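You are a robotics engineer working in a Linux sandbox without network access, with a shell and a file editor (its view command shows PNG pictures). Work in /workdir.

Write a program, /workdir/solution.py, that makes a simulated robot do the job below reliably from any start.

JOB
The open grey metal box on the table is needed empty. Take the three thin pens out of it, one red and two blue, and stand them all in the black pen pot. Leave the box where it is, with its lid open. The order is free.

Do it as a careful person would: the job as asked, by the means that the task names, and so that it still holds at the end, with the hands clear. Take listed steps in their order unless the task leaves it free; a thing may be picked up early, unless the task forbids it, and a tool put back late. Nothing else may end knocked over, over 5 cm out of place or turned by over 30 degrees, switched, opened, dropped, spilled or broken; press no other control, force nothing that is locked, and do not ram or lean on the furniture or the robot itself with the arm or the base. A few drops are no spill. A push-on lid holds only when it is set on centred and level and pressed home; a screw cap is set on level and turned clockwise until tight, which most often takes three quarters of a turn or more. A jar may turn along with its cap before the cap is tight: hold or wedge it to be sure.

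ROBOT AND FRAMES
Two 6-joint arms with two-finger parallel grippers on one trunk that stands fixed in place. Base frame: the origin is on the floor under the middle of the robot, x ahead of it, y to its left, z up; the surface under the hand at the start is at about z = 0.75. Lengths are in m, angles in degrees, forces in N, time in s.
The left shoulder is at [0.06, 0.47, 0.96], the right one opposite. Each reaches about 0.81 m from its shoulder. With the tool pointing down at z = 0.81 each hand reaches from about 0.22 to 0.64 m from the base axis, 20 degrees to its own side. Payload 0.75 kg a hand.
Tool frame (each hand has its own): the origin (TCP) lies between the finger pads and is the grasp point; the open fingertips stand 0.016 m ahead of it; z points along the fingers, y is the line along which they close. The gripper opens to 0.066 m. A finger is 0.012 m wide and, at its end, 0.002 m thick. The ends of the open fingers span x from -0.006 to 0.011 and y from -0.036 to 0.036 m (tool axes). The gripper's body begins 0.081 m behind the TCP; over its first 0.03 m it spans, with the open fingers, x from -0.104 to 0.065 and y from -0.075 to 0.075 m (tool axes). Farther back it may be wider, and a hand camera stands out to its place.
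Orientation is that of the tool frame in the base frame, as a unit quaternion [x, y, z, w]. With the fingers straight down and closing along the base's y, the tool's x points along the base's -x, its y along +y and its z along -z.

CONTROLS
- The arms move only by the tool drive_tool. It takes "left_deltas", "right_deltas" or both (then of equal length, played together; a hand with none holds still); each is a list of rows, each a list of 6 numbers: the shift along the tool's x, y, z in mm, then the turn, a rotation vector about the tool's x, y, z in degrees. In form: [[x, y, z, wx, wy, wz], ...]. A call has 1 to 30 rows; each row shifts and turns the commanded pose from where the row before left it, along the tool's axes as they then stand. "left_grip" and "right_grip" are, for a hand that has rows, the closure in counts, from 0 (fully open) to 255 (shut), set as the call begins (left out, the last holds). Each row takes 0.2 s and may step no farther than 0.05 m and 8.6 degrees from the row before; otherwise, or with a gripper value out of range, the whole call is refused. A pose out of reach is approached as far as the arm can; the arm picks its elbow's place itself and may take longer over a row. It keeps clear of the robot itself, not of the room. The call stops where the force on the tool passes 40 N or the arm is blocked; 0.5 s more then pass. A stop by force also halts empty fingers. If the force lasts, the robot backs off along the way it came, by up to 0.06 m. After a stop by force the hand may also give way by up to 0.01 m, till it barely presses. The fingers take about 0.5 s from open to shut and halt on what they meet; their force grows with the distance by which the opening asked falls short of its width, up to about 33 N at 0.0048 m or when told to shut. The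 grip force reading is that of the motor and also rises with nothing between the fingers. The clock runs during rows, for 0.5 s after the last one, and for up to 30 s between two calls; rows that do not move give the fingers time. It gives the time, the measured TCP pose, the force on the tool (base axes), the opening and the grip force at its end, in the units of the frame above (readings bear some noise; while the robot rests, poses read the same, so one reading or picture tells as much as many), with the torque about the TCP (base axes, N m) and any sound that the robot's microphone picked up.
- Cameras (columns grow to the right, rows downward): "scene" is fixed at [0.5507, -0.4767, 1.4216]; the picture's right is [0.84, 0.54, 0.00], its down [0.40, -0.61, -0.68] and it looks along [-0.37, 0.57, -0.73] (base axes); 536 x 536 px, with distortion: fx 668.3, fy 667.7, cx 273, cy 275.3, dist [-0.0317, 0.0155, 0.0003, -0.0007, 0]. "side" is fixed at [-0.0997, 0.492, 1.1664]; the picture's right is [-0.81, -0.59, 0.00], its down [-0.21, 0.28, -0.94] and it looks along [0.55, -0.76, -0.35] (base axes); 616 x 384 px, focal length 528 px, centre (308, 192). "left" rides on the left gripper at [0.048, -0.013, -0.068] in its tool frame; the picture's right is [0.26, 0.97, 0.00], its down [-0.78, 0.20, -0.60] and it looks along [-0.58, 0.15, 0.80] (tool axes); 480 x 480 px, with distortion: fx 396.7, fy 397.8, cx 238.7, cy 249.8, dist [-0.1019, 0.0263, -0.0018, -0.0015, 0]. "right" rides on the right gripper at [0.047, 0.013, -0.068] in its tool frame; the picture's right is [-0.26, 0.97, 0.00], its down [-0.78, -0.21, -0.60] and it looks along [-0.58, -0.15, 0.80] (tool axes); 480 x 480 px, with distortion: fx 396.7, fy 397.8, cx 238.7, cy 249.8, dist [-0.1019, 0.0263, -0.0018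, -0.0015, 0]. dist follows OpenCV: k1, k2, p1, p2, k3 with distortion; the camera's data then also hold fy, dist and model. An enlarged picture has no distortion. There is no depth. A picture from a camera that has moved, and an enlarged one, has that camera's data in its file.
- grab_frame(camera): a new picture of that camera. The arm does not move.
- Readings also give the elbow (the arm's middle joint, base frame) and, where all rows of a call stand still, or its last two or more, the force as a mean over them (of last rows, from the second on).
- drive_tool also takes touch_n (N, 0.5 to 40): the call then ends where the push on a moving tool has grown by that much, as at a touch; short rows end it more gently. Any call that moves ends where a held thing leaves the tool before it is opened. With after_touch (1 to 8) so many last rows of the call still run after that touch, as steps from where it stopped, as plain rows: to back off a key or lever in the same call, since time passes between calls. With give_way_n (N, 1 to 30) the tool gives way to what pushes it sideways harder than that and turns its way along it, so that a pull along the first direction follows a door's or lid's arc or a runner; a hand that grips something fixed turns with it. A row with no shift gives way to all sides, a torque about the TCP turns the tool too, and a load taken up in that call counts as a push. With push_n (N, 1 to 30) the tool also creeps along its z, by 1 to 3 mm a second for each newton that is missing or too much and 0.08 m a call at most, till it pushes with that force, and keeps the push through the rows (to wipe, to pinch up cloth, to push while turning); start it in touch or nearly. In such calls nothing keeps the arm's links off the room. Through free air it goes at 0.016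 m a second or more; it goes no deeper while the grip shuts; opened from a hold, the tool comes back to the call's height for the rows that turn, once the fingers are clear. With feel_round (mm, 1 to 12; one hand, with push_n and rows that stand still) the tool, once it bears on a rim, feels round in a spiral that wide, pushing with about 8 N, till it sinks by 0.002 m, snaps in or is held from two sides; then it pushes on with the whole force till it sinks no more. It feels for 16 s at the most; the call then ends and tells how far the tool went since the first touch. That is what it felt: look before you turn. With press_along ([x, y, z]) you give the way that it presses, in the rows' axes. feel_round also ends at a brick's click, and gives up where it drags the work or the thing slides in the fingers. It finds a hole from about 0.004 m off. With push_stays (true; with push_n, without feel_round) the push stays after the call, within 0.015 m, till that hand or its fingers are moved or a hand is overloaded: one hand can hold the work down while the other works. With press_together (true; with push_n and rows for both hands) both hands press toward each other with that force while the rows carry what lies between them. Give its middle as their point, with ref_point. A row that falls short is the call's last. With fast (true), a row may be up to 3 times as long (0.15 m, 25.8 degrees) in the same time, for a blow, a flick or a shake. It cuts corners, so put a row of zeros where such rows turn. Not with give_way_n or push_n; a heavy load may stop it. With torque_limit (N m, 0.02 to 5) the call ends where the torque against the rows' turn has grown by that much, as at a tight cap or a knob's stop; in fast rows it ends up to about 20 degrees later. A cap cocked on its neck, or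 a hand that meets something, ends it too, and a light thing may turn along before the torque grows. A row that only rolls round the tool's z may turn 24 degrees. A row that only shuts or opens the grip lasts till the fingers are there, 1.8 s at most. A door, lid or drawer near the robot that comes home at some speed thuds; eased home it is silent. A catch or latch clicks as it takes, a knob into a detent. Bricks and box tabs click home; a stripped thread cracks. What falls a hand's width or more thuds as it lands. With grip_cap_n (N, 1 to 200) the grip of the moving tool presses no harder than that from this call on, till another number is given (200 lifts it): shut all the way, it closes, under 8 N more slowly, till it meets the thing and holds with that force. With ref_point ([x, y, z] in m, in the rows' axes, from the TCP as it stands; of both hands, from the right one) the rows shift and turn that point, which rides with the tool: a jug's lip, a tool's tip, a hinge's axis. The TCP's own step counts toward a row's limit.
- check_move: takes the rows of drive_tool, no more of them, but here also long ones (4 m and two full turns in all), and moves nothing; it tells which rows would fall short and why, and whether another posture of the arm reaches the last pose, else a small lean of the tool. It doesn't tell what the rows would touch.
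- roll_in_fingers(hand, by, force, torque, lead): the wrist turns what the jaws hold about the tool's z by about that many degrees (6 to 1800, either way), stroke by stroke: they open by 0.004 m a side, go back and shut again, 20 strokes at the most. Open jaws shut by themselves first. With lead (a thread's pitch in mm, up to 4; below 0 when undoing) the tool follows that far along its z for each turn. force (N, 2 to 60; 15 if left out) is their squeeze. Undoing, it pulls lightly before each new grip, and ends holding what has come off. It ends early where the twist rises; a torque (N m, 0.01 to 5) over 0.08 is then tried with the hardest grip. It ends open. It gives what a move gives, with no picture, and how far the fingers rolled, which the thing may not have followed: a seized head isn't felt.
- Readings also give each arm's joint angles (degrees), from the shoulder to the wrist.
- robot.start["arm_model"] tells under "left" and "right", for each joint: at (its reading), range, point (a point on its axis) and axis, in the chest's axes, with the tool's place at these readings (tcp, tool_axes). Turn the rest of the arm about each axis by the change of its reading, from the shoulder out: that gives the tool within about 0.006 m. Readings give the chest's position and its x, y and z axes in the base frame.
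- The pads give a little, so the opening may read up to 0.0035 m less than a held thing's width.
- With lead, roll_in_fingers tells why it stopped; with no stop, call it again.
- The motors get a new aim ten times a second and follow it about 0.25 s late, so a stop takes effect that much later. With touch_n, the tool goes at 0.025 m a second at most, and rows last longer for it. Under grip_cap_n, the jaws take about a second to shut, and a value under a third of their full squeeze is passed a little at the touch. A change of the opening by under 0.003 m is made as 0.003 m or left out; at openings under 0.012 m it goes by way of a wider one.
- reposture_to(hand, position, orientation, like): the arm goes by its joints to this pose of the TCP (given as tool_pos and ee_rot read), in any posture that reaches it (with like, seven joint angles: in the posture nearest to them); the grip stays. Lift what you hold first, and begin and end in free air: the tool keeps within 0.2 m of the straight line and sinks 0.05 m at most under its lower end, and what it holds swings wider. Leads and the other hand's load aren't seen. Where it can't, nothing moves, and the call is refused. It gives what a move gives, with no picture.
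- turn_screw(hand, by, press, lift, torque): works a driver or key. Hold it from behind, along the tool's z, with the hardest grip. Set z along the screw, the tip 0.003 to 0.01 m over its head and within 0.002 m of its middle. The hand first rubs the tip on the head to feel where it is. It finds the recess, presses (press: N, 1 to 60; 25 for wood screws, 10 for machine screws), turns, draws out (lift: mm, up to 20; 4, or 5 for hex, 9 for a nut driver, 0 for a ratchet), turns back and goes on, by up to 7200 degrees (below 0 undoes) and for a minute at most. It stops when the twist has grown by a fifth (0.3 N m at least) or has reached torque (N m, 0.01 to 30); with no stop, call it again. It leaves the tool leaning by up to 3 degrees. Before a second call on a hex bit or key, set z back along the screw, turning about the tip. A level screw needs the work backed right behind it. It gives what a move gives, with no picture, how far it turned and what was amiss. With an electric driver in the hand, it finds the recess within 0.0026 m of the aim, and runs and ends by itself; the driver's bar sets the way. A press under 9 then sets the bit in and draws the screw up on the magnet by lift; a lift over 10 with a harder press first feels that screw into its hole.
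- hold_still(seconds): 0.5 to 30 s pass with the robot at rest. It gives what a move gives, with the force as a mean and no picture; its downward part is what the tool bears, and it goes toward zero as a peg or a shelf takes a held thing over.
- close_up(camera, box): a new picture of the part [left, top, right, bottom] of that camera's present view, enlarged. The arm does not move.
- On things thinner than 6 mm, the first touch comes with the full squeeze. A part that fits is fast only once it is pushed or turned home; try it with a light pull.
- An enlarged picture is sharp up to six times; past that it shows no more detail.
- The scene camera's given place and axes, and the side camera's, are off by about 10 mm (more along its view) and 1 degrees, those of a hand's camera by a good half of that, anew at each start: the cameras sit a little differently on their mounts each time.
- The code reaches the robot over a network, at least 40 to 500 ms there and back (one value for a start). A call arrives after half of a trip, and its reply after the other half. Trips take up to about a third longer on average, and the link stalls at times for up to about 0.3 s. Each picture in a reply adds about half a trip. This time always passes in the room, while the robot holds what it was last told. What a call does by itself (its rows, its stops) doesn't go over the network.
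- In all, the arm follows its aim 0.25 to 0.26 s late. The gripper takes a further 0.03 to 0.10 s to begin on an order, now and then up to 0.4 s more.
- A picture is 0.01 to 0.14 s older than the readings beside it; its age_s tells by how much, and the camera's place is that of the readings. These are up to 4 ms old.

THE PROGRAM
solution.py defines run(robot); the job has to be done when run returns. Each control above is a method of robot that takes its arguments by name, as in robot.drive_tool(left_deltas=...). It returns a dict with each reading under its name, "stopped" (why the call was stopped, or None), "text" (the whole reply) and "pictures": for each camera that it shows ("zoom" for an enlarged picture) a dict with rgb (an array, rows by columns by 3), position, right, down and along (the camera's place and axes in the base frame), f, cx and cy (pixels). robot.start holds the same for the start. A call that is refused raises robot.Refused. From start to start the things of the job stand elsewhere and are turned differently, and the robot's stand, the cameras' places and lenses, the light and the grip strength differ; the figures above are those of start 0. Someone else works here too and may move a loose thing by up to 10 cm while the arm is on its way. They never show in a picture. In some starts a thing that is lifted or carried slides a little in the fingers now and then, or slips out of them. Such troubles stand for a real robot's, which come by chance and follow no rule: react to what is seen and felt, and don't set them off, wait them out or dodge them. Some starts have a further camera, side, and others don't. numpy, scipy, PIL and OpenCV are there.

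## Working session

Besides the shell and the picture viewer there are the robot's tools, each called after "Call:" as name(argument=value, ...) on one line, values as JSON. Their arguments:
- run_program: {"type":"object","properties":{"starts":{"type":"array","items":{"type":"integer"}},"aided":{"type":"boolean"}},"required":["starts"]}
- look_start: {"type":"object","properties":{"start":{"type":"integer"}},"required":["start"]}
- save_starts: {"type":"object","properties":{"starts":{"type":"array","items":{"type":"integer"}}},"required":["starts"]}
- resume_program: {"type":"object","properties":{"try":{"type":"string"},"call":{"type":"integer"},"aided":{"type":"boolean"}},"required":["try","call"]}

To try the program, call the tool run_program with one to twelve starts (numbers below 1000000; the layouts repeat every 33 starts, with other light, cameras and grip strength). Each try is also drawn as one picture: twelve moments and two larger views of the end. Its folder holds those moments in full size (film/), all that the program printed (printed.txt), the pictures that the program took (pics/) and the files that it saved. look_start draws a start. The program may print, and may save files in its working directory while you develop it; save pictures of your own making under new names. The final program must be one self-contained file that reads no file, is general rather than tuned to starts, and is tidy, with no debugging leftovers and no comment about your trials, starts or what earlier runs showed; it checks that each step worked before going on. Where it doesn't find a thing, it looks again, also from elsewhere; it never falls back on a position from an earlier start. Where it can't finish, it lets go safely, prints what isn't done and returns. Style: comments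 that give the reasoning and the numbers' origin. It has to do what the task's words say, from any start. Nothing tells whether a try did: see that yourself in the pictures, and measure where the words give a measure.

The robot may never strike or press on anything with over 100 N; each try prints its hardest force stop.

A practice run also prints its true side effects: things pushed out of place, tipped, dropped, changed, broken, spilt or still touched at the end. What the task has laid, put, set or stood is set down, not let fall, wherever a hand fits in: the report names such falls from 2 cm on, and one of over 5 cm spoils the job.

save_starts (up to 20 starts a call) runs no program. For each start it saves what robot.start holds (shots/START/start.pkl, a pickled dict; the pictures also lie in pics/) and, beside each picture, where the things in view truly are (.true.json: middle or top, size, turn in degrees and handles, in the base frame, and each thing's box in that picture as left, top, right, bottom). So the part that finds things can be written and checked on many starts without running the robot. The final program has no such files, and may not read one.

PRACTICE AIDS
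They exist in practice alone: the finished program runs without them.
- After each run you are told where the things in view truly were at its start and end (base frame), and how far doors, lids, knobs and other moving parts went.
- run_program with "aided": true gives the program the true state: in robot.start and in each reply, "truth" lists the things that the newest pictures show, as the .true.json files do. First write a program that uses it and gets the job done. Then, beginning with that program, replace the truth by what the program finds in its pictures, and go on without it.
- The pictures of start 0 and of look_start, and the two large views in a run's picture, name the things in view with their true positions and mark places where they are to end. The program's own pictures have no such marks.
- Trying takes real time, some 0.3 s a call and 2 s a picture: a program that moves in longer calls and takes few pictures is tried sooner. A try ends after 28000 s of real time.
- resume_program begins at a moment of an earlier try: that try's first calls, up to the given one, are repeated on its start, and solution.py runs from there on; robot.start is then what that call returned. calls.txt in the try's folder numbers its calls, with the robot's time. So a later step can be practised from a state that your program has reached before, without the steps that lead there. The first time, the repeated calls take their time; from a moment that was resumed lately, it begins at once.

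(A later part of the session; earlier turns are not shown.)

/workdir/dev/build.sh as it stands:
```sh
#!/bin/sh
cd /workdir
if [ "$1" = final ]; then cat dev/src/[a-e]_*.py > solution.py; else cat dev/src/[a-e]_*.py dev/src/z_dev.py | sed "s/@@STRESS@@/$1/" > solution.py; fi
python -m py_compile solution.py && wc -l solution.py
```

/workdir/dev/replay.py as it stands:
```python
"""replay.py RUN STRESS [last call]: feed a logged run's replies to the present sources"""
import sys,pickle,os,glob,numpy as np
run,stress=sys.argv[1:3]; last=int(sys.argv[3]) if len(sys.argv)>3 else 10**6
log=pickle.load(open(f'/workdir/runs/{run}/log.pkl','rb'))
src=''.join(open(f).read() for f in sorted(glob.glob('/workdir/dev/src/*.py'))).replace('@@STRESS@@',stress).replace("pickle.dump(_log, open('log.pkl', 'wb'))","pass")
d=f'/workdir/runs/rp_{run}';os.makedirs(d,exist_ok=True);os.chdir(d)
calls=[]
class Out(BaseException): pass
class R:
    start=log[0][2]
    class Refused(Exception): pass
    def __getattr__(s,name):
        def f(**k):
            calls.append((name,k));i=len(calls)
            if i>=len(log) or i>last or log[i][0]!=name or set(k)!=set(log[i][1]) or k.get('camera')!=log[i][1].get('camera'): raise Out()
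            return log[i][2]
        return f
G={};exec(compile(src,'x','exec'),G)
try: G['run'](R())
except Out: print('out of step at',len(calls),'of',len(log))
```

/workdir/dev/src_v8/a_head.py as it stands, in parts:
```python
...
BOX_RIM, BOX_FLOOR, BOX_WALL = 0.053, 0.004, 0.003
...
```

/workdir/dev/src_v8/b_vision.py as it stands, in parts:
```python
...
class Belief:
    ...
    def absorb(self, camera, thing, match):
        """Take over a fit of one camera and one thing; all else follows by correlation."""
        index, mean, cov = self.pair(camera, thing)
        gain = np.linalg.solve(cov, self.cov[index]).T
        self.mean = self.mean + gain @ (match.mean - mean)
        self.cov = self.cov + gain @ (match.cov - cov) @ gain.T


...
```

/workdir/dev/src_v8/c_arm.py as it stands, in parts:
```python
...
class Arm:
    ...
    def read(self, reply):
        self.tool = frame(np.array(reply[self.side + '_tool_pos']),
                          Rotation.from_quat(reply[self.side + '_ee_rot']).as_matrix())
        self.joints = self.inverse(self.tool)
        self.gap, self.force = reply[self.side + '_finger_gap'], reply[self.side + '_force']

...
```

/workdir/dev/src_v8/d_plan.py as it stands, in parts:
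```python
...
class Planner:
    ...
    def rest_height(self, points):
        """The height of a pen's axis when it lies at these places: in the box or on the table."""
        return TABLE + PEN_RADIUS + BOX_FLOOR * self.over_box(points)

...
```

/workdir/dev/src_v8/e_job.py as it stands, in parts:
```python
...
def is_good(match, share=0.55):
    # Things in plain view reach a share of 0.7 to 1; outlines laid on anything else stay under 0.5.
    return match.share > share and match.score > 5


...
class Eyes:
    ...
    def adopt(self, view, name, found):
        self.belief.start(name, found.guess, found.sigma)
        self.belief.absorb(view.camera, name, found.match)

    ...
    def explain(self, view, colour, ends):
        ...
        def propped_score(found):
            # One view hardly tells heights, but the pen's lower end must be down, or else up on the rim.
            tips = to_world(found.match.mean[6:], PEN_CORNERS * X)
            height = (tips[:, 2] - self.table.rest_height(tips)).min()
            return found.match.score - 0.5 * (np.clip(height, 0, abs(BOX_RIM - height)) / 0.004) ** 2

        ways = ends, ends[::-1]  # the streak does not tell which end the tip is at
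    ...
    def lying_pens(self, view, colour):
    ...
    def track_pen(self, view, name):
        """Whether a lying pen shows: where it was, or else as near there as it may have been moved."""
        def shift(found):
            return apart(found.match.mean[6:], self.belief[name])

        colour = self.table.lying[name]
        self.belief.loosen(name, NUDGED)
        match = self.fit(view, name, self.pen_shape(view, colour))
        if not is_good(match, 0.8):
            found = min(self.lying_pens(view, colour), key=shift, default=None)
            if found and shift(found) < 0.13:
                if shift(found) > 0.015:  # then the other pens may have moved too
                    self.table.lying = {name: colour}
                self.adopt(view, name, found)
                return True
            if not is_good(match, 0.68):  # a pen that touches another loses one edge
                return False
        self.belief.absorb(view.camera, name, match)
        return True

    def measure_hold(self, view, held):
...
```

```bash
cd /workdir && python - <<'EOF'
p='dev/src/e_job.py'
s=open(p).read()
old="""            height = (tips[:, 2] - self.table.rest_height(tips)).min()
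            return found.match.score - 0.5 * (np.clip(height, 0, abs(BOX_RIM - height)) / 0.004) ** 2
"""
new="""            height = (tips[:, 2] - self.table.rest_height(tips)).min()
            return found.match.score - 0.5 * (min(abs(height), abs(BOX_RIM - height)) / 0.004) ** 2
"""
assert old in s; s=s.replace(old,new)
old="""        if not is_good(match, 0.8):
            found = min(self.lying_pens(view, colour), key=shift, default=None)
            if found and shift(found) < 0.13:
                if shift(found) > 0.015:  # then the other pens may have moved too
                    self.table.lying = {name: colour}
                self.adopt(view, name, found)
                return True
            if not is_good(match, 0.68):  # a pen that touches another loses one edge
                return False
        self.belief.absorb(view.camera, name, match)
        return True
"""
new="""        shows = is_good(match, 0.68)  # a pen that lies against something loses one edge
        if not is_good(match, 0.8):
            found = min(self.lying_pens(view, colour), key=shift, default=None)
            if found and shift(found) < 0.13 and (not shows or found.match.score > match.score + 4):
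                if shift(found) > 0.015:  # then the other pens may have moved too
                    self.table.lying = {name: colour}
                self.adopt(view, name, found)
                return True
        if shows:
            self.belief.absorb(view.camera, name, match)
        return shows
"""
assert old in s; s=s.replace(old,new)
open(p,'w').write(s)
EOF
timeout 500 python dev/replay.py 029_start44 cross 156; grep -e CHOSE -e TROUBLE runs/rp_029_start44/say.txt | cut -c1-200; dev/build.sh twins
```

```text
calls 156 clock 352 real 64 r-0/9.2/0.0 r7/9.2/-0.0 r13/8.8/0.0 r-27/11.7/-0.3 [6, 2] ['107:T-back', '128:swept', '139:T-front', '156:the pen is not where it was']
out of step at 157 of 250
   CHOSE right blue 0 blue [350.3   4.3 759.   -0.    0.   -1.7] [  6.7 -47.4  -0.3] 
   CHOSE right red 0 red [355.9  48.7 759.   -0.    0.   -2. ] [  2.  -50.    7.4] 
   CHOSE right blue 1 blue [356.5  98.9 759.   -0.   -0.   -1.6] [  8.4 -42.7  12.9] 
[107] TROUBLE T-back
   CHOSE right blue 0 blue [434.6  74.  759.    0.    0.1  89.7] [ 15.7 -26.7 -27. ] SWEEP
   CHOSE right blue 0 blue [435.1  72.2 758.9   0.    0.2  89.9] [ 14.7 -26.5 -27. ] SWEEP
[139] TROUBLE T-front
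   CHOSE left blue 0 blue [283.9  84.5 759.1  -0.   -0.   87.9] [-0.1 -0.  27. ] SWEEP
   CHOSE left blue 0 blue [285.   84.1 759.2  -0.   -0.1  89.3] [-11.5   0.   27. ] SWEEP
[156] TROUBLE the pen is not where it was
1910 solution.py
```

```bash
cd /workdir && grep -n "^STRESS" solution.py && diff <(cat dev/src/[a-e]_*.py) <(head -n $(cat dev/src/[a-e]_*.py | wc -l) solution.py) && echo same
```

```text
1818:STRESS = os.environ.get('NOPE', 'twins')
same
```

Call:
run_program(starts=[0,2,3,7,11,16])

```text
start 0: the program ran to its end; ended at 380 s after 173 calls; force stops 0; side effects: none; picture: runs/030_start0/film.png
truly, at the start (base frame, m): pen middle [0.4, 0.0, 0.759], turned 0.0 degrees; pen pot top [0.377, -0.154, 0.754], turned -100.0 degrees; pen middle [0.4, 0.05, 0.759], turned 0.0 degrees; pen middle [0.4, 0.1, 0.759], turned 0.0 degrees; cash box hook middle [0.309, 0.139, 0.782], turned to 70.0 degrees (shut 0.0, open 70.0); pen pot middle [0.377, -0.154, 0.799], turned -100.0 degrees; cash box lid middle [0.53, 0.05, 0.883], turned to 105.0 degrees (shut 0.0, open 105.0); cash box middle [0.402, 0.05, 0.776], turned -90.0 degrees; left drawer of the table middle [0.498, 0.26, 0.655], slid to 0.0 (shut 0.0, open 0.31); right drawer of the table middle [0.498, -0.34, 0.655], slid to 0.0 (shut 0.0, open 0.31)
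truly, at the end (base frame, m): pen middle [0.378, -0.15, 0.813], turned -96.0 degrees; pen pot top [0.377, -0.154, 0.754], turned -100.0 degrees; pen middle [0.387, -0.137, 0.82], turned -146.0 degrees; pen middle [0.381, -0.168, 0.814], turned 171.0 degrees; pen pot middle [0.377, -0.154, 0.799], turned -100.0 degrees
truly, parts that move: cash box hook turns from 0 (shut) to 70 (open) degrees: 70 at the start, 70 to 70 on the way, 70 at the end; cash box lid turns from 0 (shut) to 105 (open) degrees: 105 at the start, 105 to 105 on the way, 105 at the end; left drawer of the table slides from 0 (shut) to 310 (open) mm: 0 at the start, 0 to 0 on the way, 0 at the end; right drawer of the table slides from 0 (shut) to 310 (open) mm: 0 at the start, 0 to 0 on the way, 0 at the end
calls 173 clock 380 real 415 r6/10.8/-0.9 r10/9.2/-0.3 l-2/11.4/-2.3 [2, 3, 1] ['71:the right arm is at the end of its reach', '91:LOST']

start 2: the program ran to its end; ended at 303 s after 155 calls; force stops 0; side effects: none; picture: runs/030_start2/film.png
truly, at the start (base frame, m): pen middle [0.5, 0.178, 0.759], turned 0.0 degrees; pen pot top [0.414, -0.094, 0.754], turned 174.0 degrees; pen middle [0.5, 0.228, 0.759], turned 0.0 degrees; pen middle [0.5, 0.278, 0.759], turned 0.0 degrees; cash box hook middle [0.409, 0.317, 0.782], turned to 70.0 degrees (shut 0.0, open 70.0); cash box lid middle [0.63, 0.228, 0.883], turned to 105.0 degrees (shut 0.0, open 105.0); cash box middle [0.502, 0.228, 0.776], turned -90.0 degrees; pen pot middle [0.414, -0.094, 0.799], turned 174.0 degrees
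truly, at the end (base frame, m): pen middle [0.396, -0.108, 0.821], turned 84.0 degrees; pen pot top [0.414, -0.094, 0.754], turned 174.0 degrees; pen middle [0.41, -0.097, 0.813], turned 80.0 degrees; pen middle [0.419, -0.1, 0.813], turned 79.0 degrees; cash box hook middle [0.409, 0.317, 0.782], turned to 70.0 degrees (shut 0.0, open 70.0); cash box lid middle [0.631, 0.228, 0.883], turned to 105.0 degrees (shut 0.0, open 105.0); cash box middle [0.502, 0.228, 0.776], turned -90.0 degrees; pen pot middle [0.414, -0.094, 0.799], turned 174.0 degrees
truly, parts that move: cash box hook turns from 0 (shut) to 70 (open) degrees: 70 at the start, 70 to 70 on the way, 70 at the end; cash box lid turns from 0 (shut) to 105 (open) degrees: 105 at the start, 105 to 105 on the way, 105 at the end
calls 155 clock 303 real 343 l0/9.0/-0.0 l1/8.8/-0.0 l3/9.2/-1.1 [3, 1, 2] ['71:T-pair', '94:parted']

start 3: the program ran to its end; ended at 320 s after 152 calls; force stops 0; side effects: none; picture: runs/030_start3/film.png
truly, at the start (base frame, m): pen middle [0.575, 0.1, 0.759], turned 0.0 degrees; pen pot top [0.475, -0.045, 0.754], turned 169.0 degrees; pen middle [0.575, 0.15, 0.759], turned 0.0 degrees; pen middle [0.575, 0.2, 0.759], turned 0.0 degrees; cash box hook middle [0.484, 0.239, 0.782], turned to 70.0 degrees (shut 0.0, open 70.0); cash box middle [0.577, 0.15, 0.776], turned -90.0 degrees; cash box lid middle [0.705, 0.15, 0.883], turned to 105.0 degrees (shut 0.0, open 105.0); pen pot middle [0.475, -0.045, 0.799], turned 169.0 degrees
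truly, at the end (base frame, m): pen middle [0.485, -0.031, 0.814], turned 162.0 degrees; pen pot top [0.475, -0.045, 0.754], turned 169.0 degrees; pen middle [0.481, -0.044, 0.812], turned 167.0 degrees; pen middle [0.479, -0.06, 0.814], turned 174.0 degrees; cash box hook middle [0.485, 0.239, 0.782], turned to 70.0 degrees (shut 0.0, open 70.0)
truly, parts that move: cash box hook turns from 0 (shut) to 70 (open) degrees: 70 at the start, 70 to 70 on the way, 70 at the end; cash box lid turns from 0 (shut) to 105 (open) degrees: 105 at the start, 105 to 105 on the way, 105 at the end
calls 152 clock 320 real 359 l-6/11.4/-0.1 l-2/11.1/-0.8 l-9/10.5/-1.9 [1, 1, 1] ['69:the left arm is at the end of its reach', '91:parted']

start 7: the program ran to its end; ended at 325 s after 159 calls; force stops 0; side effects: none; picture: runs/030_start7/film.png
truly, at the start (base frame, m): pen middle [0.45, 0.125, 0.759], turned 0.0 degrees; pen pot top [0.484, -0.061, 0.754], turned -158.0 degrees; pen middle [0.45, 0.175, 0.759], turned 0.0 degrees; pen middle [0.45, 0.225, 0.759], turned 0.0 degrees; cash box hook middle [0.359, 0.264, 0.782], turned to 70.0 degrees (shut 0.0, open 70.0); cash box lid middle [0.58, 0.175, 0.883], turned to 105.0 degrees (shut 0.0, open 105.0); cash box middle [0.452, 0.175, 0.776], turned -90.0 degrees; pen pot middle [0.484, -0.061, 0.799], turned -158.0 degrees
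truly, at the end (base frame, m): pen middle [0.487, -0.059, 0.815], turned 151.0 degrees; pen pot top [0.484, -0.061, 0.754], turned -158.0 degrees; pen middle [0.497, -0.052, 0.814], turned 146.0 degrees; pen middle [0.486, -0.07, 0.812], turned 157.0 degrees; cash box hook middle [0.359, 0.264, 0.782], turned to 70.0 degrees (shut 0.0, open 70.0)
truly, parts that move: cash box hook turns from 0 (shut) to 70 (open) degrees: 70 at the start, 70 to 70 on the way, 70 at the end; cash box lid turns from 0 (shut) to 105 (open) degrees: 105 at the start, 105 to 105 on the way, 105 at the end
calls 159 clock 325 real 377 l-1/9.1/0.7 l-1/12.2/-1.0 l3/11.4/-1.5 [0, 3, 3] ['73:T-pair', '96:parted']

start 11: the program ran to its end; ended at 331 s after 144 calls; force stops 0; side effects: none; picture: runs/030_start11/film.png
truly, at the start (base frame, m): pen middle [0.358, 0.0, 0.759], turned 0.0 degrees; pen pot top [0.418, -0.224, 0.754], turned 3.0 degrees; pen middle [0.358, 0.05, 0.759], turned 0.0 degrees; pen middle [0.358, 0.1, 0.759], turned 0.0 degrees; cash box lid middle [0.488, 0.05, 0.883], turned to 105.0 degrees (shut 0.0, open 105.0); cash box hook middle [0.267, 0.139, 0.782], turned to 70.0 degrees (shut 0.0, open 70.0); cash box middle [0.36, 0.05, 0.776], turned -90.0 degrees; pen pot middle [0.418, -0.224, 0.799], turned 3.0 degrees; small flat parcel middle [0.626, -0.445, 0.761], turned -108.0 degrees
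truly, at the end (base frame, m): pen middle [0.41, -0.224, 0.813], turned -53.0 degrees; pen pot top [0.418, -0.224, 0.754], turned 3.0 degrees; pen middle [0.425, -0.223, 0.813], turned 150.0 degrees; pen middle [0.393, -0.223, 0.821], turned -61.0 degrees; pen pot middle [0.418, -0.224, 0.799], turned 3.0 degrees
truly, parts that move: cash box lid turns from 0 (shut) to 105 (open) degrees: 105 at the start, 105 to 105 on the way, 105 at the end; cash box hook turns from 0 (shut) to 70 (open) degrees: 70 at the start, 70 to 70 on the way, 70 at the end
calls 144 clock 331 real 372 r7/9.4/-1.6 r14/11.9/-2.5 r15/9.0/-1.4 [2, 1, 2] ['70:the right arm is at the end of its reach']

start 16: the program ran to its end; ended at 327 s after 158 calls; force stops 0; side effects: none; picture: runs/030_start16/film.png
truly, at the start (base frame, m): pen middle [0.45, -0.122, 0.759], turned 0.0 degrees; pen pot top [0.436, -0.344, 0.754], turned 115.0 degrees; pen middle [0.45, -0.072, 0.759], turned 0.0 degrees; pen middle [0.45, -0.022, 0.759], turned 0.0 degrees; pen pot middle [0.436, -0.344, 0.799], turned 115.0 degrees; cash box hook middle [0.359, 0.017, 0.782], turned to 70.0 degrees (shut 0.0, open 70.0); small flat parcel middle [0.626, -0.394, 0.761], turned -108.0 degrees; long flat parcel middle [0.686, -0.406, 0.814], turned -54.0 degrees; cash box middle [0.452, -0.072, 0.776], turned -90.0 degrees; cash box lid middle [0.58, -0.072, 0.883], turned to 105.0 degrees (shut 0.0, open 105.0); red basket middle [0.71, -0.46, 0.81], turned -90.0 degrees; square parcel middle [0.648, -0.581, 0.77], turned -95.0 degrees; thin stick parcel middle [0.693, -0.522, 0.766], turned -18.0 degrees; big parcel middle [0.77, -0.407, 0.786], turned -90.0 degrees; tiny parcel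 middle [0.734, -0.585, 0.761], turned -1.0 degrees
truly, at the end (base frame, m): pen middle [0.429, -0.355, 0.814], turned 130.0 degrees; pen pot top [0.437, -0.342, 0.754], turned 114.0 degrees; pen middle [0.44, -0.346, 0.812], turned 123.0 degrees; pen middle [0.449, -0.34, 0.814], turned 123.0 degrees; pen pot middle [0.437, -0.342, 0.799], turned 114.0 degrees; long flat parcel middle [0.686, -0.406, 0.814], turned -54.0 degrees; small flat parcel middle [0.626, -0.394, 0.761], turned -108.0 degrees; red basket middle [0.71, -0.46, 0.81], turned -90.0 degrees; thin stick parcel middle [0.693, -0.522, 0.766], turned -18.0 degrees; cash box lid middle [0.58, -0.072, 0.883], turned to 105.0 degrees (shut 0.0, open 105.0)
truly, parts that move: cash box hook turns from 0 (shut) to 70 (open) degrees: 70 at the start, 70 to 70 on the way, 70 at the end; cash box lid turns from 0 (shut) to 105 (open) degrees: 105 at the start, 105 to 105 on the way, 105 at the end
calls 158 clock 326 real 365 r1/10.9/0.3 r3/11.5/-0.3 r11/9.0/-0.5 [5, 2, 6] ['76:T-pair', '99:parted']
```

```bash
cd /workdir && for r in 0 3 11; do echo == $r; grep -n -B6 -A1 "end of its reach" runs/030_start$r/say.txt | grep -v -e truth -e fit@ | cut -c1-170 | tail -6; done; grep -h -e PENS -e CHOSE runs/030_start{2,7,16}/say.txt | cut -c1-200
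```

```text
== 0
135-   go@68 right n1 p [399.7  -6.9 775.8] err [ 2.4 -0.9 -0.1] dq [-0.3 -0.2  0.4  0.2 -0.7 -0.3] q [56 52 63 -9 57 60] lead [ 0.4  0.7 -0.6  0.1  0.7  0.3] F [-12.5, -
136-   go@69 right n2 p [399.2  11.  778.1] err [ 2.2 -1.9  2.2] dq [-0.3 -0.3  0.1 -0.   0.2 -0.2] q [58 55 56 -9 61 60] lead [ 0.3  0.8 -0.7  0.1  0.4  0.2] F [-12.7, -
137-   go@70 right n2 p [399.3  30.4 775.1] err [ 2.5 -1.3 -0.8] dq [-0.2  0.3 -0.5 -0.1  0.3 -0.2] q [59 60 46 -9 66 61] lead [ 0.3  0.5 -0.3  0.4  0.2  0.2] F [-14.4, -
138-   go@71 right n2 p [398.6  49.1 777.3] err [ 2.1 -1.4  1.5] dq [-0.2 -0.  -0.2 -0.2  0.3 -0.1] q [60 66 35 -9 72 61] lead [ 0.2  0.6 -0.   0.5 -0.2  0.1] F [-15.6, -
139:[71] TROUBLE the right arm is at the end of its reach
140-[71 t=149] recover 
== 3
131-   go@66 left n2 p [575.  193.4 771. ] err [-1.7 -1.3 -1.5] dq [-0.2 -0.2  0.7  0.  -0.7 -0.1] q [-29  54  59   4  58 -27] lead [-0.2  0.9 -1.2 -0.   0.7  0. ] F [-22
132-   go@67 left n2 p [575.8 173.3 772.8] err [-1.  -2.5  0.3] dq [-0.3  0.3 -0.7  0.1  0.7  0.2] q [-31  57  53   5  62 -29] lead [-0.1  0.6 -0.5 -0.1 -0.  -0.3] F [-25
133-   go@68 left n2 p [576.6 154.5 771.2] err [-0.2 -2.4 -1.3] dq [-0.2  0.8 -1.3 -0.1  0.9  0.4] q [-33  61  46   5  65 -30] lead [-0.2 -0.2  0.8  0.  -0.9 -0.5] F [-26
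134-   go@69 left n2 p [575.6 135.7 775. ] err [-1.3 -2.3  2.5] dq [-0.3 -0.4  0.3  0.2 -0.1 -0.4] q [-34  63  41   5  68 -32] lead [-0.1  0.4 -0.3 -0.2  0.1 -0.1] F [-26
135:[69] TROUBLE the left arm is at the end of its reach
136-[69 t=142] recover 
== 11
127-   go@67 right n1 p [364.9 -13.6 770. ] err [ 0.8  0.7 -0.2] dq [-0.1  0.2 -0.4  0.1  0.1 -0.2] q [59 50 67 -7 59 63] lead [ 0.1  0.5 -0.2  0.4 -0.1  0.2] F [-12.4, -
128-   go@68 right n2 p [366.1   3.5 768.6] err [ 1.6 -1.4 -1.6] dq [-0.2  0.3 -0.3  0.1  0.3 -0.3] q [59 54 60 -7 63 64] lead [ 0.3  0.3  0.1  0.3 -0.3  0.3] F [-13.8, -
129-   go@69 right n2 p [366.   22.5 769.4] err [ 1.2 -1.5 -0.9] dq [-0.2  0.3 -0.4  0.   0.5 -0.4] q [60 58 52 -7 67 64] lead [ 0.2  0.1  0.4  0.3 -0.5  0.4] F [-15.0, -
130-   go@70 right n2 p [366.5  43.4 771.9] err [1.3 0.2 1.6] dq [-0.1  0.1 -0.6  0.1  0.4 -0.3] q [61 63 41 -7 72 64] lead [ 0.2 -0.   0.6  0.4 -0.4  0.3] F [-15.6, -30.
131:[70] TROUBLE the right arm is at the end of its reach
132-[70 t=162] recover 
   PENS [('red 0', 'red', array([509.6, 232. , 759. ,  -0. ,   0.1,   0.6])), ('blue 0', 'blue', array([510.4, 182.4, 759. ,  -0. ,   0.1,   0.8])), ('blue 1', 'blue', array([508.6, 281.7, 759. ,   0.
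   CHOSE left red 0 red [509.6 232.  759.   -0.    0.1   0.6] [  5.9 -49.6   0.3] 
   CHOSE left blue 0 blue [505.4 179.5 759.   -0.    0.1   0.7] [  7.1 -49.1  -3.4] 
   PENS [('blue 0', 'blue', array([502.5, 278.1, 759. ,   0. ,  -0. ,   0.2])), ('blue 1', 'blue', array([497.4, 266.4, 759. ,   0. ,   0.1,   6.3]))]
   CHOSE left blue 0 blue [502.5 278.1 759.    0.   -0.    0.2] [ 11.3 -44.8   1.2] 
   CHOSE left blue 1 blue [496.3 266.3 759.    0.    0.1   6.3] [  3.3 -43.8   3.4] 
   PENS [('red 0', 'red', array([449.3, 169. , 759. ,   0. ,   0. ,  -1. ])), ('blue 0', 'blue', array([449.8, 119. , 759. ,   0. ,   0. ,  -1.1])), ('blue 1', 'blue', array([449.2, 218.8, 759. ,   0.
   CHOSE left red 0 red [449.3 169.  759.    0.    0.   -1. ] [  6.6 -49.9  -0.9] 
   CHOSE left blue 1 blue [451.1 223.7 759.    0.    0.   -1.5] [  7.4 -48.5  -2.7] 
   PENS [('blue 0', 'blue', array([451.2, 118.6, 759. ,   0. ,   0. ,   0.1])), ('blue 1', 'blue', array([451.3, 130.6, 759. ,   0. ,   0. ,  -1.8]))]
   CHOSE left blue 1 blue [451.3 130.6 759.    0.    0.   -1.8] [  4.9 -50.   -0.7] 
   CHOSE left blue 0 blue [451.  118.7 759.    0.    0.    0.1] [ 14.5 -42.1   2.9] 
   PENS [('red 0', 'red', array([459.8, -52.6, 759.1,  -0. ,   0.1,  -0.3])), ('blue 0', 'blue', array([ 460. , -102.4,  759. ,   -0. ,    0. ,   -0.1])), ('blue 1', 'blue', array([459.8,  -2.9, 759.1
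   CHOSE right red 0 red [459.8 -52.6 759.1  -0.    0.1  -0.3] [  7.7 -48.5   0.8] 
   CHOSE right blue 0 blue [ 456.9 -109.5  759.1   -0.     0.    -0.4] [  6.  -49.2  -4.8] 
   PENS [('blue 0', 'blue', array([453.2, -14. , 759.1,  -0. ,   0.1,   0.7])), ('blue 1', 'blue', array([455.6,   4.9, 759.1,  -0. ,   0.1,  -1. ]))]
   CHOSE right blue 0 blue [453.2 -14.  759.1  -0.    0.1   0.7] [  7.9 -46.7   2.8] 
   CHOSE right blue 1 blue [454.2   3.3 759.1  -0.    0.1  -0.9] [  9.4 -44.8  11.3] 
```

View /workdir/runs/030_start11/film.png

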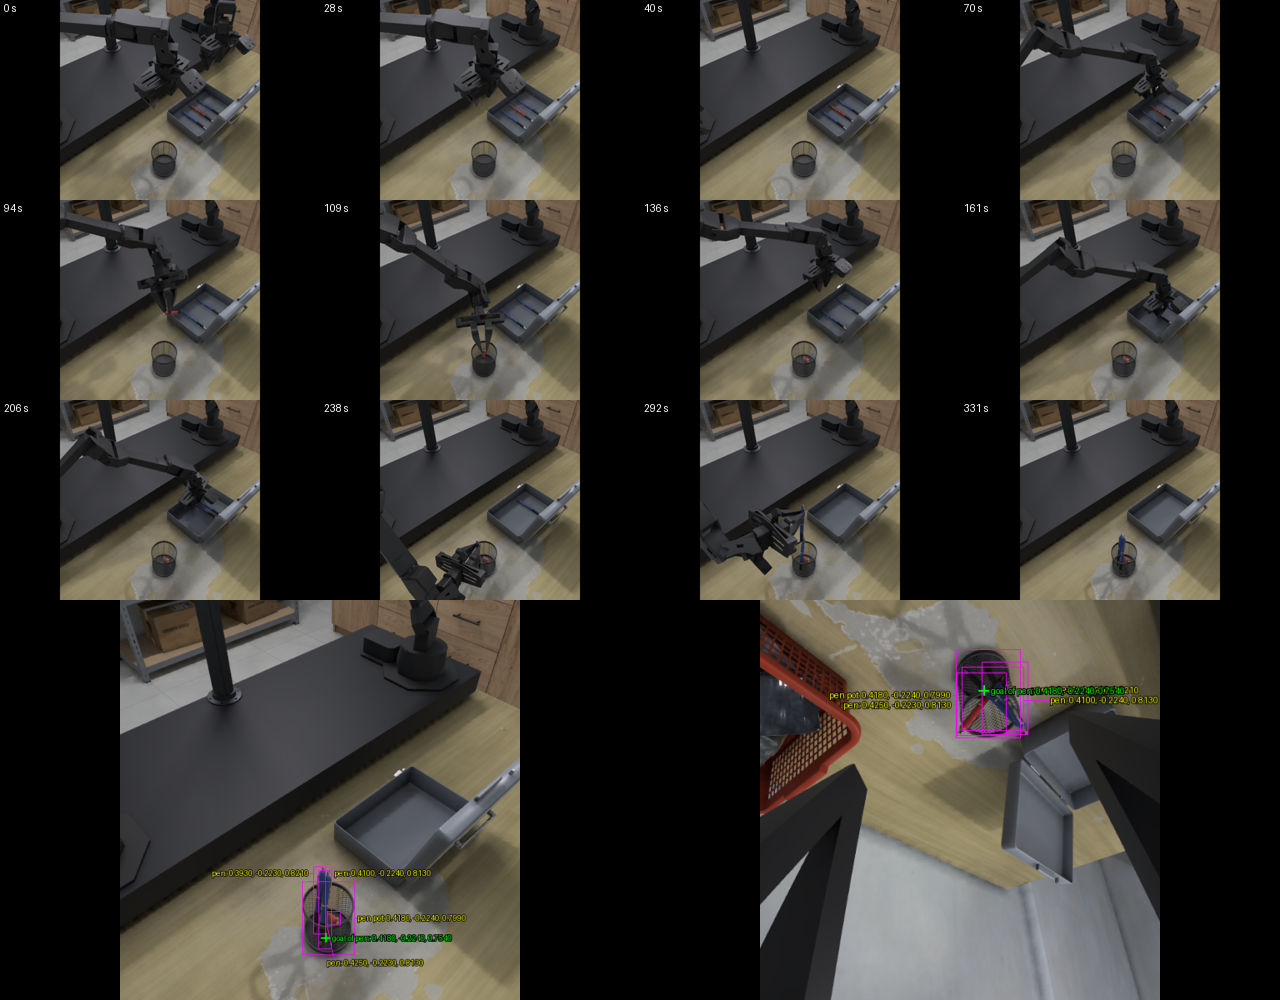

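```bash
cd /workdir && cp -r dev/src dev/src_v9 && dev/build.sh pair
```

```text
1910 solution.py
```

Call:
run_program(starts=[0,2,3,7,11,16])

```text
start 0: the program ran to its end; ended at 343 s after 163 calls; force stops 0; side effects: none; picture: runs/031_start0/film.png
truly, at the start (base frame, m): pen middle [0.4, 0.0, 0.759], turned 0.0 degrees; pen pot top [0.377, -0.154, 0.754], turned -100.0 degrees; pen middle [0.4, 0.05, 0.759], turned 0.0 degrees; pen middle [0.4, 0.1, 0.759], turned 0.0 degrees; cash box hook middle [0.309, 0.139, 0.782], turned to 70.0 degrees (shut 0.0, open 70.0); pen pot middle [0.377, -0.154, 0.799], turned -100.0 degrees; cash box lid middle [0.53, 0.05, 0.883], turned to 105.0 degrees (shut 0.0, open 105.0); cash box middle [0.402, 0.05, 0.776], turned -90.0 degrees; left drawer of the table middle [0.498, 0.26, 0.655], slid to 0.0 (shut 0.0, open 0.31); right drawer of the table middle [0.498, -0.34, 0.655], slid to 0.0 (shut 0.0, open 0.31)
truly, at the end (base frame, m): pen middle [0.378, -0.148, 0.812], turned -72.0 degrees; pen pot top [0.377, -0.154, 0.754], turned -100.0 degrees; pen middle [0.391, -0.144, 0.815], turned -69.0 degrees; pen middle [0.369, -0.155, 0.813], turned 62.0 degrees
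truly, parts that move: cash box hook turns from 0 (shut) to 70 (open) degrees: 70 at the start, 70 to 70 on the way, 70 at the end; cash box lid turns from 0 (shut) to 105 (open) degrees: 105 at the start, 105 to 105 on the way, 105 at the end; left drawer of the table slides from 0 (shut) to 310 (open) mm: 0 at the start, 0 to 0 on the way, 0 at the end; right drawer of the table slides from 0 (shut) to 310 (open) mm: 0 at the start, 0 to 0 on the way, 0 at the end
calls 163 clock 343 real 396 l2/11.4/-1.3 r7/11.6/-1.1 r5/9.2/-0.4 [1, 1, 5] ['41:T-pair', '101:parted']

start 2: the program ran to its end; ended at 381 s after 183 calls; force stops 0; side effects: none; picture: runs/031_start2/film.png
truly, at the start (base frame, m): pen middle [0.5, 0.178, 0.759], turned 0.0 degrees; pen pot top [0.414, -0.094, 0.754], turned 174.0 degrees; pen middle [0.5, 0.228, 0.759], turned 0.0 degrees; pen middle [0.5, 0.278, 0.759], turned 0.0 degrees; cash box hook middle [0.409, 0.317, 0.782], turned to 70.0 degrees (shut 0.0, open 70.0); cash box lid middle [0.63, 0.228, 0.883], turned to 105.0 degrees (shut 0.0, open 105.0); cash box middle [0.502, 0.228, 0.776], turned -90.0 degrees; pen pot middle [0.414, -0.094, 0.799], turned 174.0 degrees
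truly, at the end (base frame, m): pen middle [0.409, -0.11, 0.815], turned 147.0 degrees; pen pot top [0.414, -0.094, 0.754], turned 174.0 degrees; pen middle [0.428, -0.088, 0.815], turned 132.0 degrees; pen middle [0.419, -0.097, 0.812], turned 137.0 degrees; cash box hook middle [0.409, 0.317, 0.782], turned to 70.0 degrees (shut 0.0, open 70.0); cash box lid middle [0.631, 0.228, 0.883], turned to 105.0 degrees (shut 0.0, open 105.0); pen pot middle [0.414, -0.094, 0.799], turned 174.0 degrees
truly, parts that move: cash box hook turns from 0 (shut) to 70 (open) degrees: 70 at the start, 70 to 70 on the way, 70 at the end; cash box lid turns from 0 (shut) to 105 (open) degrees: 105 at the start, 105 to 105 on the way, 105 at the end
calls 183 clock 381 real 438 l1/11.5/-1.2 l6/12.1/-1.3 l6/9.4/0.5 [0, -1, -6] ['38:T-pair', '90:LOST', '113:parted', '156:parted']

start 3: the program ran to its end; ended at 317 s after 153 calls; force stops 0; side effects: none; picture: runs/031_start3/film.png
truly, at the start (base frame, m): pen middle [0.575, 0.1, 0.759], turned 0.0 degrees; pen pot top [0.475, -0.045, 0.754], turned 169.0 degrees; pen middle [0.575, 0.15, 0.759], turned 0.0 degrees; pen middle [0.575, 0.2, 0.759], turned 0.0 degrees; cash box hook middle [0.484, 0.239, 0.782], turned to 70.0 degrees (shut 0.0, open 70.0); cash box middle [0.577, 0.15, 0.776], turned -90.0 degrees; cash box lid middle [0.705, 0.15, 0.883], turned to 105.0 degrees (shut 0.0, open 105.0); pen pot middle [0.475, -0.045, 0.799], turned 169.0 degrees
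truly, at the end (base frame, m): pen middle [0.478, -0.05, 0.812], turned 107.0 degrees; pen pot top [0.475, -0.045, 0.754], turned 169.0 degrees; pen middle [0.464, -0.056, 0.814], turned 111.0 degrees; pen middle [0.488, -0.046, 0.814], turned 108.0 degrees; cash box hook middle [0.484, 0.239, 0.782], turned to 70.0 degrees (shut 0.0, open 70.0); long flat parcel middle [0.686, -0.357, 0.814], turned -54.0 degrees
truly, parts that move: cash box hook turns from 0 (shut) to 70 (open) degrees: 70 at the start, 70 to 70 on the way, 70 at the end; cash box lid turns from 0 (shut) to 105 (open) degrees: 105 at the start, 105 to 105 on the way, 105 at the end
calls 153 clock 317 real 377 l-2/11.1/-1.4 l-3/11.1/-0.2 l-3/12.0/-1.4 [0, 2, 1] ['38:T-pair', '93:parted']

start 7: the program ran to its end; ended at 326 s after 159 calls; force stops 0; side effects: none; picture: runs/031_start7/film.png
truly, at the start (base frame, m): pen middle [0.45, 0.125, 0.759], turned 0.0 degrees; pen pot top [0.484, -0.061, 0.754], turned -158.0 degrees; pen middle [0.45, 0.175, 0.759], turned 0.0 degrees; pen middle [0.45, 0.225, 0.759], turned 0.0 degrees; cash box hook middle [0.359, 0.264, 0.782], turned to 70.0 degrees (shut 0.0, open 70.0); cash box lid middle [0.58, 0.175, 0.883], turned to 105.0 degrees (shut 0.0, open 105.0); cash box middle [0.452, 0.175, 0.776], turned -90.0 degrees; pen pot middle [0.484, -0.061, 0.799], turned -158.0 degrees
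truly, at the end (base frame, m): pen middle [0.486, -0.068, 0.813], turned 162.0 degrees; pen pot top [0.484, -0.061, 0.754], turned -158.0 degrees; pen middle [0.486, -0.047, 0.815], turned -170.0 degrees; pen middle [0.496, -0.052, 0.815], turned 147.0 degrees; cash box hook middle [0.359, 0.264, 0.782], turned to 70.0 degrees (shut 0.0, open 70.0); cash box lid middle [0.581, 0.175, 0.883], turned to 105.0 degrees (shut 0.0, open 105.0)
truly, parts that move: cash box hook turns from 0 (shut) to 70 (open) degrees: 70 at the start, 70 to 70 on the way, 70 at the end; cash box lid turns from 0 (shut) to 105 (open) degrees: 105 at the start, 105 to 105 on the way, 105 at the end
calls 159 clock 326 real 389 l-1/9.1/-0.1 l1/11.4/-0.3 l7/11.8/-0.4 [2, 1, 0] ['38:T-pair', '96:parted']

start 11: the program ran to its end; ended at 447 s after 183 calls; force stops 0; side effects: none; picture: runs/031_start11/film.png
truly, at the start (base frame, m): pen middle [0.358, 0.0, 0.759], turned 0.0 degrees; pen pot top [0.418, -0.224, 0.754], turned 3.0 degrees; pen middle [0.358, 0.05, 0.759], turned 0.0 degrees; pen middle [0.358, 0.1, 0.759], turned 0.0 degrees; cash box lid middle [0.488, 0.05, 0.883], turned to 105.0 degrees (shut 0.0, open 105.0); cash box hook middle [0.267, 0.139, 0.782], turned to 70.0 degrees (shut 0.0, open 70.0); cash box middle [0.36, 0.05, 0.776], turned -90.0 degrees; pen pot middle [0.418, -0.224, 0.799], turned 3.0 degrees; small flat parcel middle [0.626, -0.445, 0.761], turned -108.0 degrees
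truly, at the end (base frame, m): pen middle [0.409, -0.214, 0.814], turned -121.0 degrees; pen pot top [0.418, -0.224, 0.754], turned 3.0 degrees; pen middle [0.432, -0.225, 0.814], turned -110.0 degrees; pen middle [0.42, -0.22, 0.813], turned -115.0 degrees; pen pot middle [0.418, -0.224, 0.799], turned 3.0 degrees
truly, parts that move: cash box lid turns from 0 (shut) to 105 (open) degrees: 105 at the start, 105 to 105 on the way, 105 at the end; cash box hook turns from 0 (shut) to 70 (open) degrees: 70 at the start, 70 to 70 on the way, 70 at the end
calls 183 clock 446 real 513 r15/9.0/-1.2 r4/9.0/-1.1 r5/9.0/-0.6 [2, 2, 4] ['40:T-pair', '63:parted', '67:there is no pen in the right hand', '122:parted']

start 16: the program ran to its end; ended at 343 s after 164 calls; force stops 0; side effects: none; picture: runs/031_start16/film.png
truly, at the start (base frame, m): pen middle [0.45, -0.122, 0.759], turned 0.0 degrees; pen pot top [0.436, -0.344, 0.754], turned 115.0 degrees; pen middle [0.45, -0.072, 0.759], turned 0.0 degrees; pen middle [0.45, -0.022, 0.759], turned 0.0 degrees; pen pot middle [0.436, -0.344, 0.799], turned 115.0 degrees; cash box hook middle [0.359, 0.017, 0.782], turned to 70.0 degrees (shut 0.0, open 70.0); small flat parcel middle [0.626, -0.394, 0.761], turned -108.0 degrees; long flat parcel middle [0.686, -0.406, 0.814], turned -54.0 degrees; cash box middle [0.452, -0.072, 0.776], turned -90.0 degrees; cash box lid middle [0.58, -0.072, 0.883], turned to 105.0 degrees (shut 0.0, open 105.0); red basket middle [0.71, -0.46, 0.81], turned -90.0 degrees; square parcel middle [0.648, -0.581, 0.77], turned -95.0 degrees; thin stick parcel middle [0.693, -0.522, 0.766], turned -18.0 degrees; big parcel middle [0.77, -0.407, 0.786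], turned -90.0 degrees; tiny parcel middle [0.734, -0.585, 0.761], turned -1.0 degrees
truly, at the end (base frame, m): pen middle [0.429, -0.361, 0.815], turned 140.0 degrees; pen pot top [0.436, -0.344, 0.754], turned 115.0 degrees; pen middle [0.436, -0.35, 0.813], turned 134.0 degrees; pen middle [0.447, -0.342, 0.813], turned 129.0 degrees; pen pot middle [0.436, -0.344, 0.799], turned 115.0 degrees; long flat parcel middle [0.686, -0.406, 0.814], turned -54.0 degrees; small flat parcel middle [0.626, -0.394, 0.761], turned -108.0 degrees; red basket middle [0.71, -0.46, 0.81], turned -90.0 degrees; square parcel middle [0.648, -0.581, 0.77], turned -95.0 degrees; thin stick parcel middle [0.693, -0.522, 0.766], turned -18.0 degrees; cash box lid middle [0.581, -0.072, 0.883], turned to 105.0 degrees (shut 0.0, open 105.0)
truly, parts that move: cash box hook turns from 0 (shut) to 70 (open) degrees: 70 at the start, 70 to 70 on the way, 70 at the end; cash box lid turns from 0 (shut) to 105 (open) degrees: 105 at the start, 105 to 105 on the way, 105 at the end
calls 164 clock 343 real 407 r4/11.2/-1.3 r-0/9.3/0.5 r-3/12.2/-1.0 [0, 5, 1] ['43:T-pair', '99:parted', '139:parted']
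```

```bash
cd /workdir && awk '/^\[40/,/^\[7[0-9] t=.*pick/' runs/031_start11/say.txt | grep -v -e 'fit@[0-9]* none' -e '^   truth' -e plan_ | cut -c1-175 | grep -v 'go@4[0-9]' | tail -48; dev/build.sh rain
```

```text
   fit@52 right light line sc 11.6 sh 0.90 chi 0.9 cam [-1.8  0.6  4.   2.1  0.4  0.5] obj [360.5  45.9 750.   -0.   -0.   -0.5]
   fit@52 right dark step sc 13.4 sh 0.83 chi 0.3 cam [-1.8  0.6  4.   2.1  0.4  0.5] obj [359.6  36.4 758.9  -0.    0.1   2.1]
[52 t=144] part 
   gap@53 right 0.007 -> 0.0083
   go@54 right n3 p [316.7  34.  787.7] err [2.  1.8 1.8] dq [ 0.1 -0.1 -0.2 -0.6 -0.4  0.2] q [65 51 62 -7 62 67] lead [-0.   0.2 -0.3  0.  -1.  -0. ] F [-10.1, -20.7, 3.8] g
   go@55 right n1 p [316.8  34.3 782.2] err [1.4 1.7 2.2] dq [ 0.1 -0.2 -0.  -0.6 -0.4  0.2] q [65 52 62 -7 61 67] lead [-0.   0.2 -0.3  0.  -1.  -0. ] F [-10.5, -21.3, 3.9] g
   go@56 right n1 p [318.6  34.8 778.4] err [2.7 1.9 2.3] dq [ 0.  -0.  -0.4 -0.6 -0.2  0.2] q [65 52 62 -7 61 67] lead [-0.   0.2 -0.3  0.  -1.  -0. ] F [-10.5, -21.7, 4.4] g
   go@57 right n1 p [319.3  36.  777.4] err [3.  2.8 5.3] dq [-0.  -0.3 -0.3 -0.4 -0.2  0. ] q [65 52 61 -7 61 67] lead [-0.   0.2  0.   0.  -1.  -0. ] F [-7.6, -13.7, 6.8] ga
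   LOWERED short 5.3
   go@58 right n1 p [318.8  33.7 776.7] err [2.  0.3 3.3] dq [ 0.  -0.3  0.  -0.6 -0.   0.2] q [65 52 62 -7 61 67] lead [-0.   0.2  0.   0.   0.2 -0. ] F [-4.8, -11.2, 3.7] ga
   gap@59 right 0.015 -> 0.0155
   go@60 right n1 p [319.4  34.9 776.3] err [2.6 1.5 4. ] dq [-0.1 -0.3 -0.1 -0.4 -0.2 -0.1] q [65 52 61 -7 61 67] lead [-0.   0.2  0.   0.  -1.  -0. ] F [-10.4, -17.4, 6.4] g
   gap@61 right 0.023 -> 0.0234
   go@62 right n1 p [319.7  32.9 776.5] err [ 2.9 -0.5  4.2] dq [-0.1 -0.3 -0.2 -0.7  0.4 -0. ] q [65 52 61 -7 62 67] lead [-0.   0.2  0.   0.   0.2 -0. ] F [-9.7, -22.3, 5.5]
   gap@63 right 0.032 -> 0.0324
   go@64 right n1 p [319.7  35.1 776.4] err [2.9 1.7 3.9] dq [-0.  -0.3 -0.2 -0.5 -0.2 -0. ] q [65 52 61 -7 61 67] lead [-0.   0.2  0.   0.  -1.  -0. ] F [-7.8, -17.7, 7.2] ga
   gap@65 right 0.018 -> 0.0176
   go@66 right n1 p [319.8  33.7 776. ] err [3.  0.3 3.8] dq [-0.1 -0.3 -0.1 -0.4  0.1 -0.1] q [65 52 61 -7 61 67] lead [-0.   0.2  0.   0.   0.2 -0. ] F [-6.8, -15.5, 5.0] ga
   gap@67 right 0 -> 0.0032
[67] TROUBLE there is no pen in the right hand
[67 t=174] recover 
   gap@68 right 0.024 -> 0.0241
   go@69 right n11 p [319.7  32.6 911. ] err [ -0.1  -1.8 -16.2] dq [ 0.1  1.8 -0.3 -0.4  0.5  0.1] q [65 45 49 -7 83 64] lead [-0.1 -2.5  0.   0.4 -0.3 -0.1] F [-0.8, -2.8, -
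[69 t=181] survey 
   go@71 right n35 p [ 322.8 -444.6 1148.9] err [-3.7 -0.5  9.6] dq [-0.7 -1.5 -0.4  0.7  0.  -0.9] q [ -7 -22  97  17  97 -68] lead [ 0.7 -0.9  0.4 -0.7 -0.   0.8] F [12.7, 0
   gap@72 right 0.066 -> 0.0659
   fit@73 scene light line sc 34.2 sh 0.75 chi 0.4 cam [ 0.9 -4.1 -6.4 -0.4 -0.4  0.2] obj [360.4  46.  750.   -0.   -0.1  -0.4]
   fit@73 scene light line sc 33.7 sh 0.74 chi 0.5 cam [ 0.9 -4.2 -6.4 -0.4 -0.4  0.2] obj [360.4  45.9 750.   -0.1  -0.1  -0.4]
   fit@73 scene dark step sc 35.4 sh 0.97 chi 0.3 cam [ 0.7 -4.  -5.8 -0.5 -0.4  0.2] obj [ 419.5 -226.9  750.     0.     0.     3.4]
   fit@73 scene red step sc 6.9 sh 0.58 chi 0.1 cam [ 0.6 -4.  -5.8 -0.5 -0.4  0.2] obj [317.1  51.7 759.   -0.    0.  178.1]
   fit@73 scene red step sc 17.2 sh 0.89 chi 0.2 cam [ 0.5 -4.  -5.8 -0.5 -0.4  0.2] obj [359.8  50.3 759.    0.    0.   -2. ]
   fit@73 scene dark step sc 11.7 sh 0.75 chi 0.3 cam [ 0.5 -3.9 -5.8 -0.5 -0.4  0.3] obj [359.3  37.7 759.    0.    0.    1.6]
   fit@73 scene dark step sc 5.7 sh 0.53 chi 0.2 cam [ 0.6 -4.  -5.8 -0.5 -0.4  0.3] obj [ 316.9   36.3  759.     0.    -0.  -177.8]
   fit@73 scene dark step sc 11.1 sh 0.75 chi 1.1 cam [ 1.  -4.  -5.8 -0.5 -0.4  0.3] obj [360.7  34.4 763.2  -0.    1.8   3.1]
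   fit@73 scene dark step sc 11.6 sh 0.76 chi 0.6 cam [ 0.3 -4.  -5.8 -0.5 -0.4  0.2] obj [364.3  29.9 769.4  -0.   -2.3  -0.2]
   fit@73 scene dark step sc 11.3 sh 0.75 chi 1.1 cam [ 0.5 -4.3 -5.7 -0.5 -0.4  0.2] obj [364.9  23.2 778.3   0.   27.2  24.2]
   fit@73 scene dark step sc 9.9 sh 0.74 chi 1.8 cam [-0.1 -4.2 -5.9 -0.5 -0.4  0.2] obj [375.1  14.  791.2  -0.   -7.5  -4.2]
   fit@73 scene dark step sc 10.9 sh 0.76 chi 1.4 cam [ 1.  -3.8 -5.8 -0.5 -0.4  0.3] obj [381.5   1.8 807.3  -0.   -7.4  -3.9]
   fit@73 scene dark step sc 7.1 sh 0.56 chi 0.6 cam [ 0.8 -3.9 -5.8 -0.5 -0.4  0.3] obj [320.6  30.3 767.4   0.   10.  174.9]
   fit@73 scene dark step sc 4.7 sh 0.52 chi 0.3 cam [ 0.5 -4.  -5.8 -0.5 -0.4  0.3] obj [ 322.1   29.2  768.7   -0.    -8.3 -172.2]
   fit@73 scene dark step sc 5.2 sh 0.50 chi 0.3 cam [ 0.5 -4.  -5.8 -0.5 -0.4  0.2] obj [328.3  18.7 783.    0.   13.8 171.1]
   fit@73 scene dark step sc 5.6 sh 0.49 chi 0.2 cam [ 0.5 -4.  -5.8 -0.5 -0.4  0.2] obj [ 332.2   13.   790.8    0.   -25.5 -156.6]
   fit@73 scene dark step sc 6.4 sh 0.52 chi 0.4 cam [ 0.4 -4.  -5.8 -0.5 -0.4  0.3] obj [ 344.1   -0.7  809.3    0.    -0.3 -178.1]
   fit@73 scene dark step sc 6.1 sh 0.52 chi 0.1 cam [ 0.5 -4.  -5.8 -0.5 -0.4  0.2] obj [316.   99.8 759.   -0.    0.  177.7]
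   fit@73 scene dark step sc 16.7 sh 0.80 chi 0.3 cam [ 0.4 -3.9 -5.9 -0.5 -0.4  0.2] obj [359.7  98.  759.    0.    0.   -1.9]
   PENS [('red 0', 'red', array([359.6,  50.3, 759. ,   0. ,   0. ,  -2. ])), ('blue 0', 'blue', array([359.3,  37.7, 759. ,   0. ,   0. ,   1.6])), ('blue 1', 'blue', array([
   CHOSE right blue 1 blue [359.7  98.  759.    0.    0.   -1.9] [  6.5 -43.4  15.4] 
[73 t=192] pick 
1910 solution.py
```

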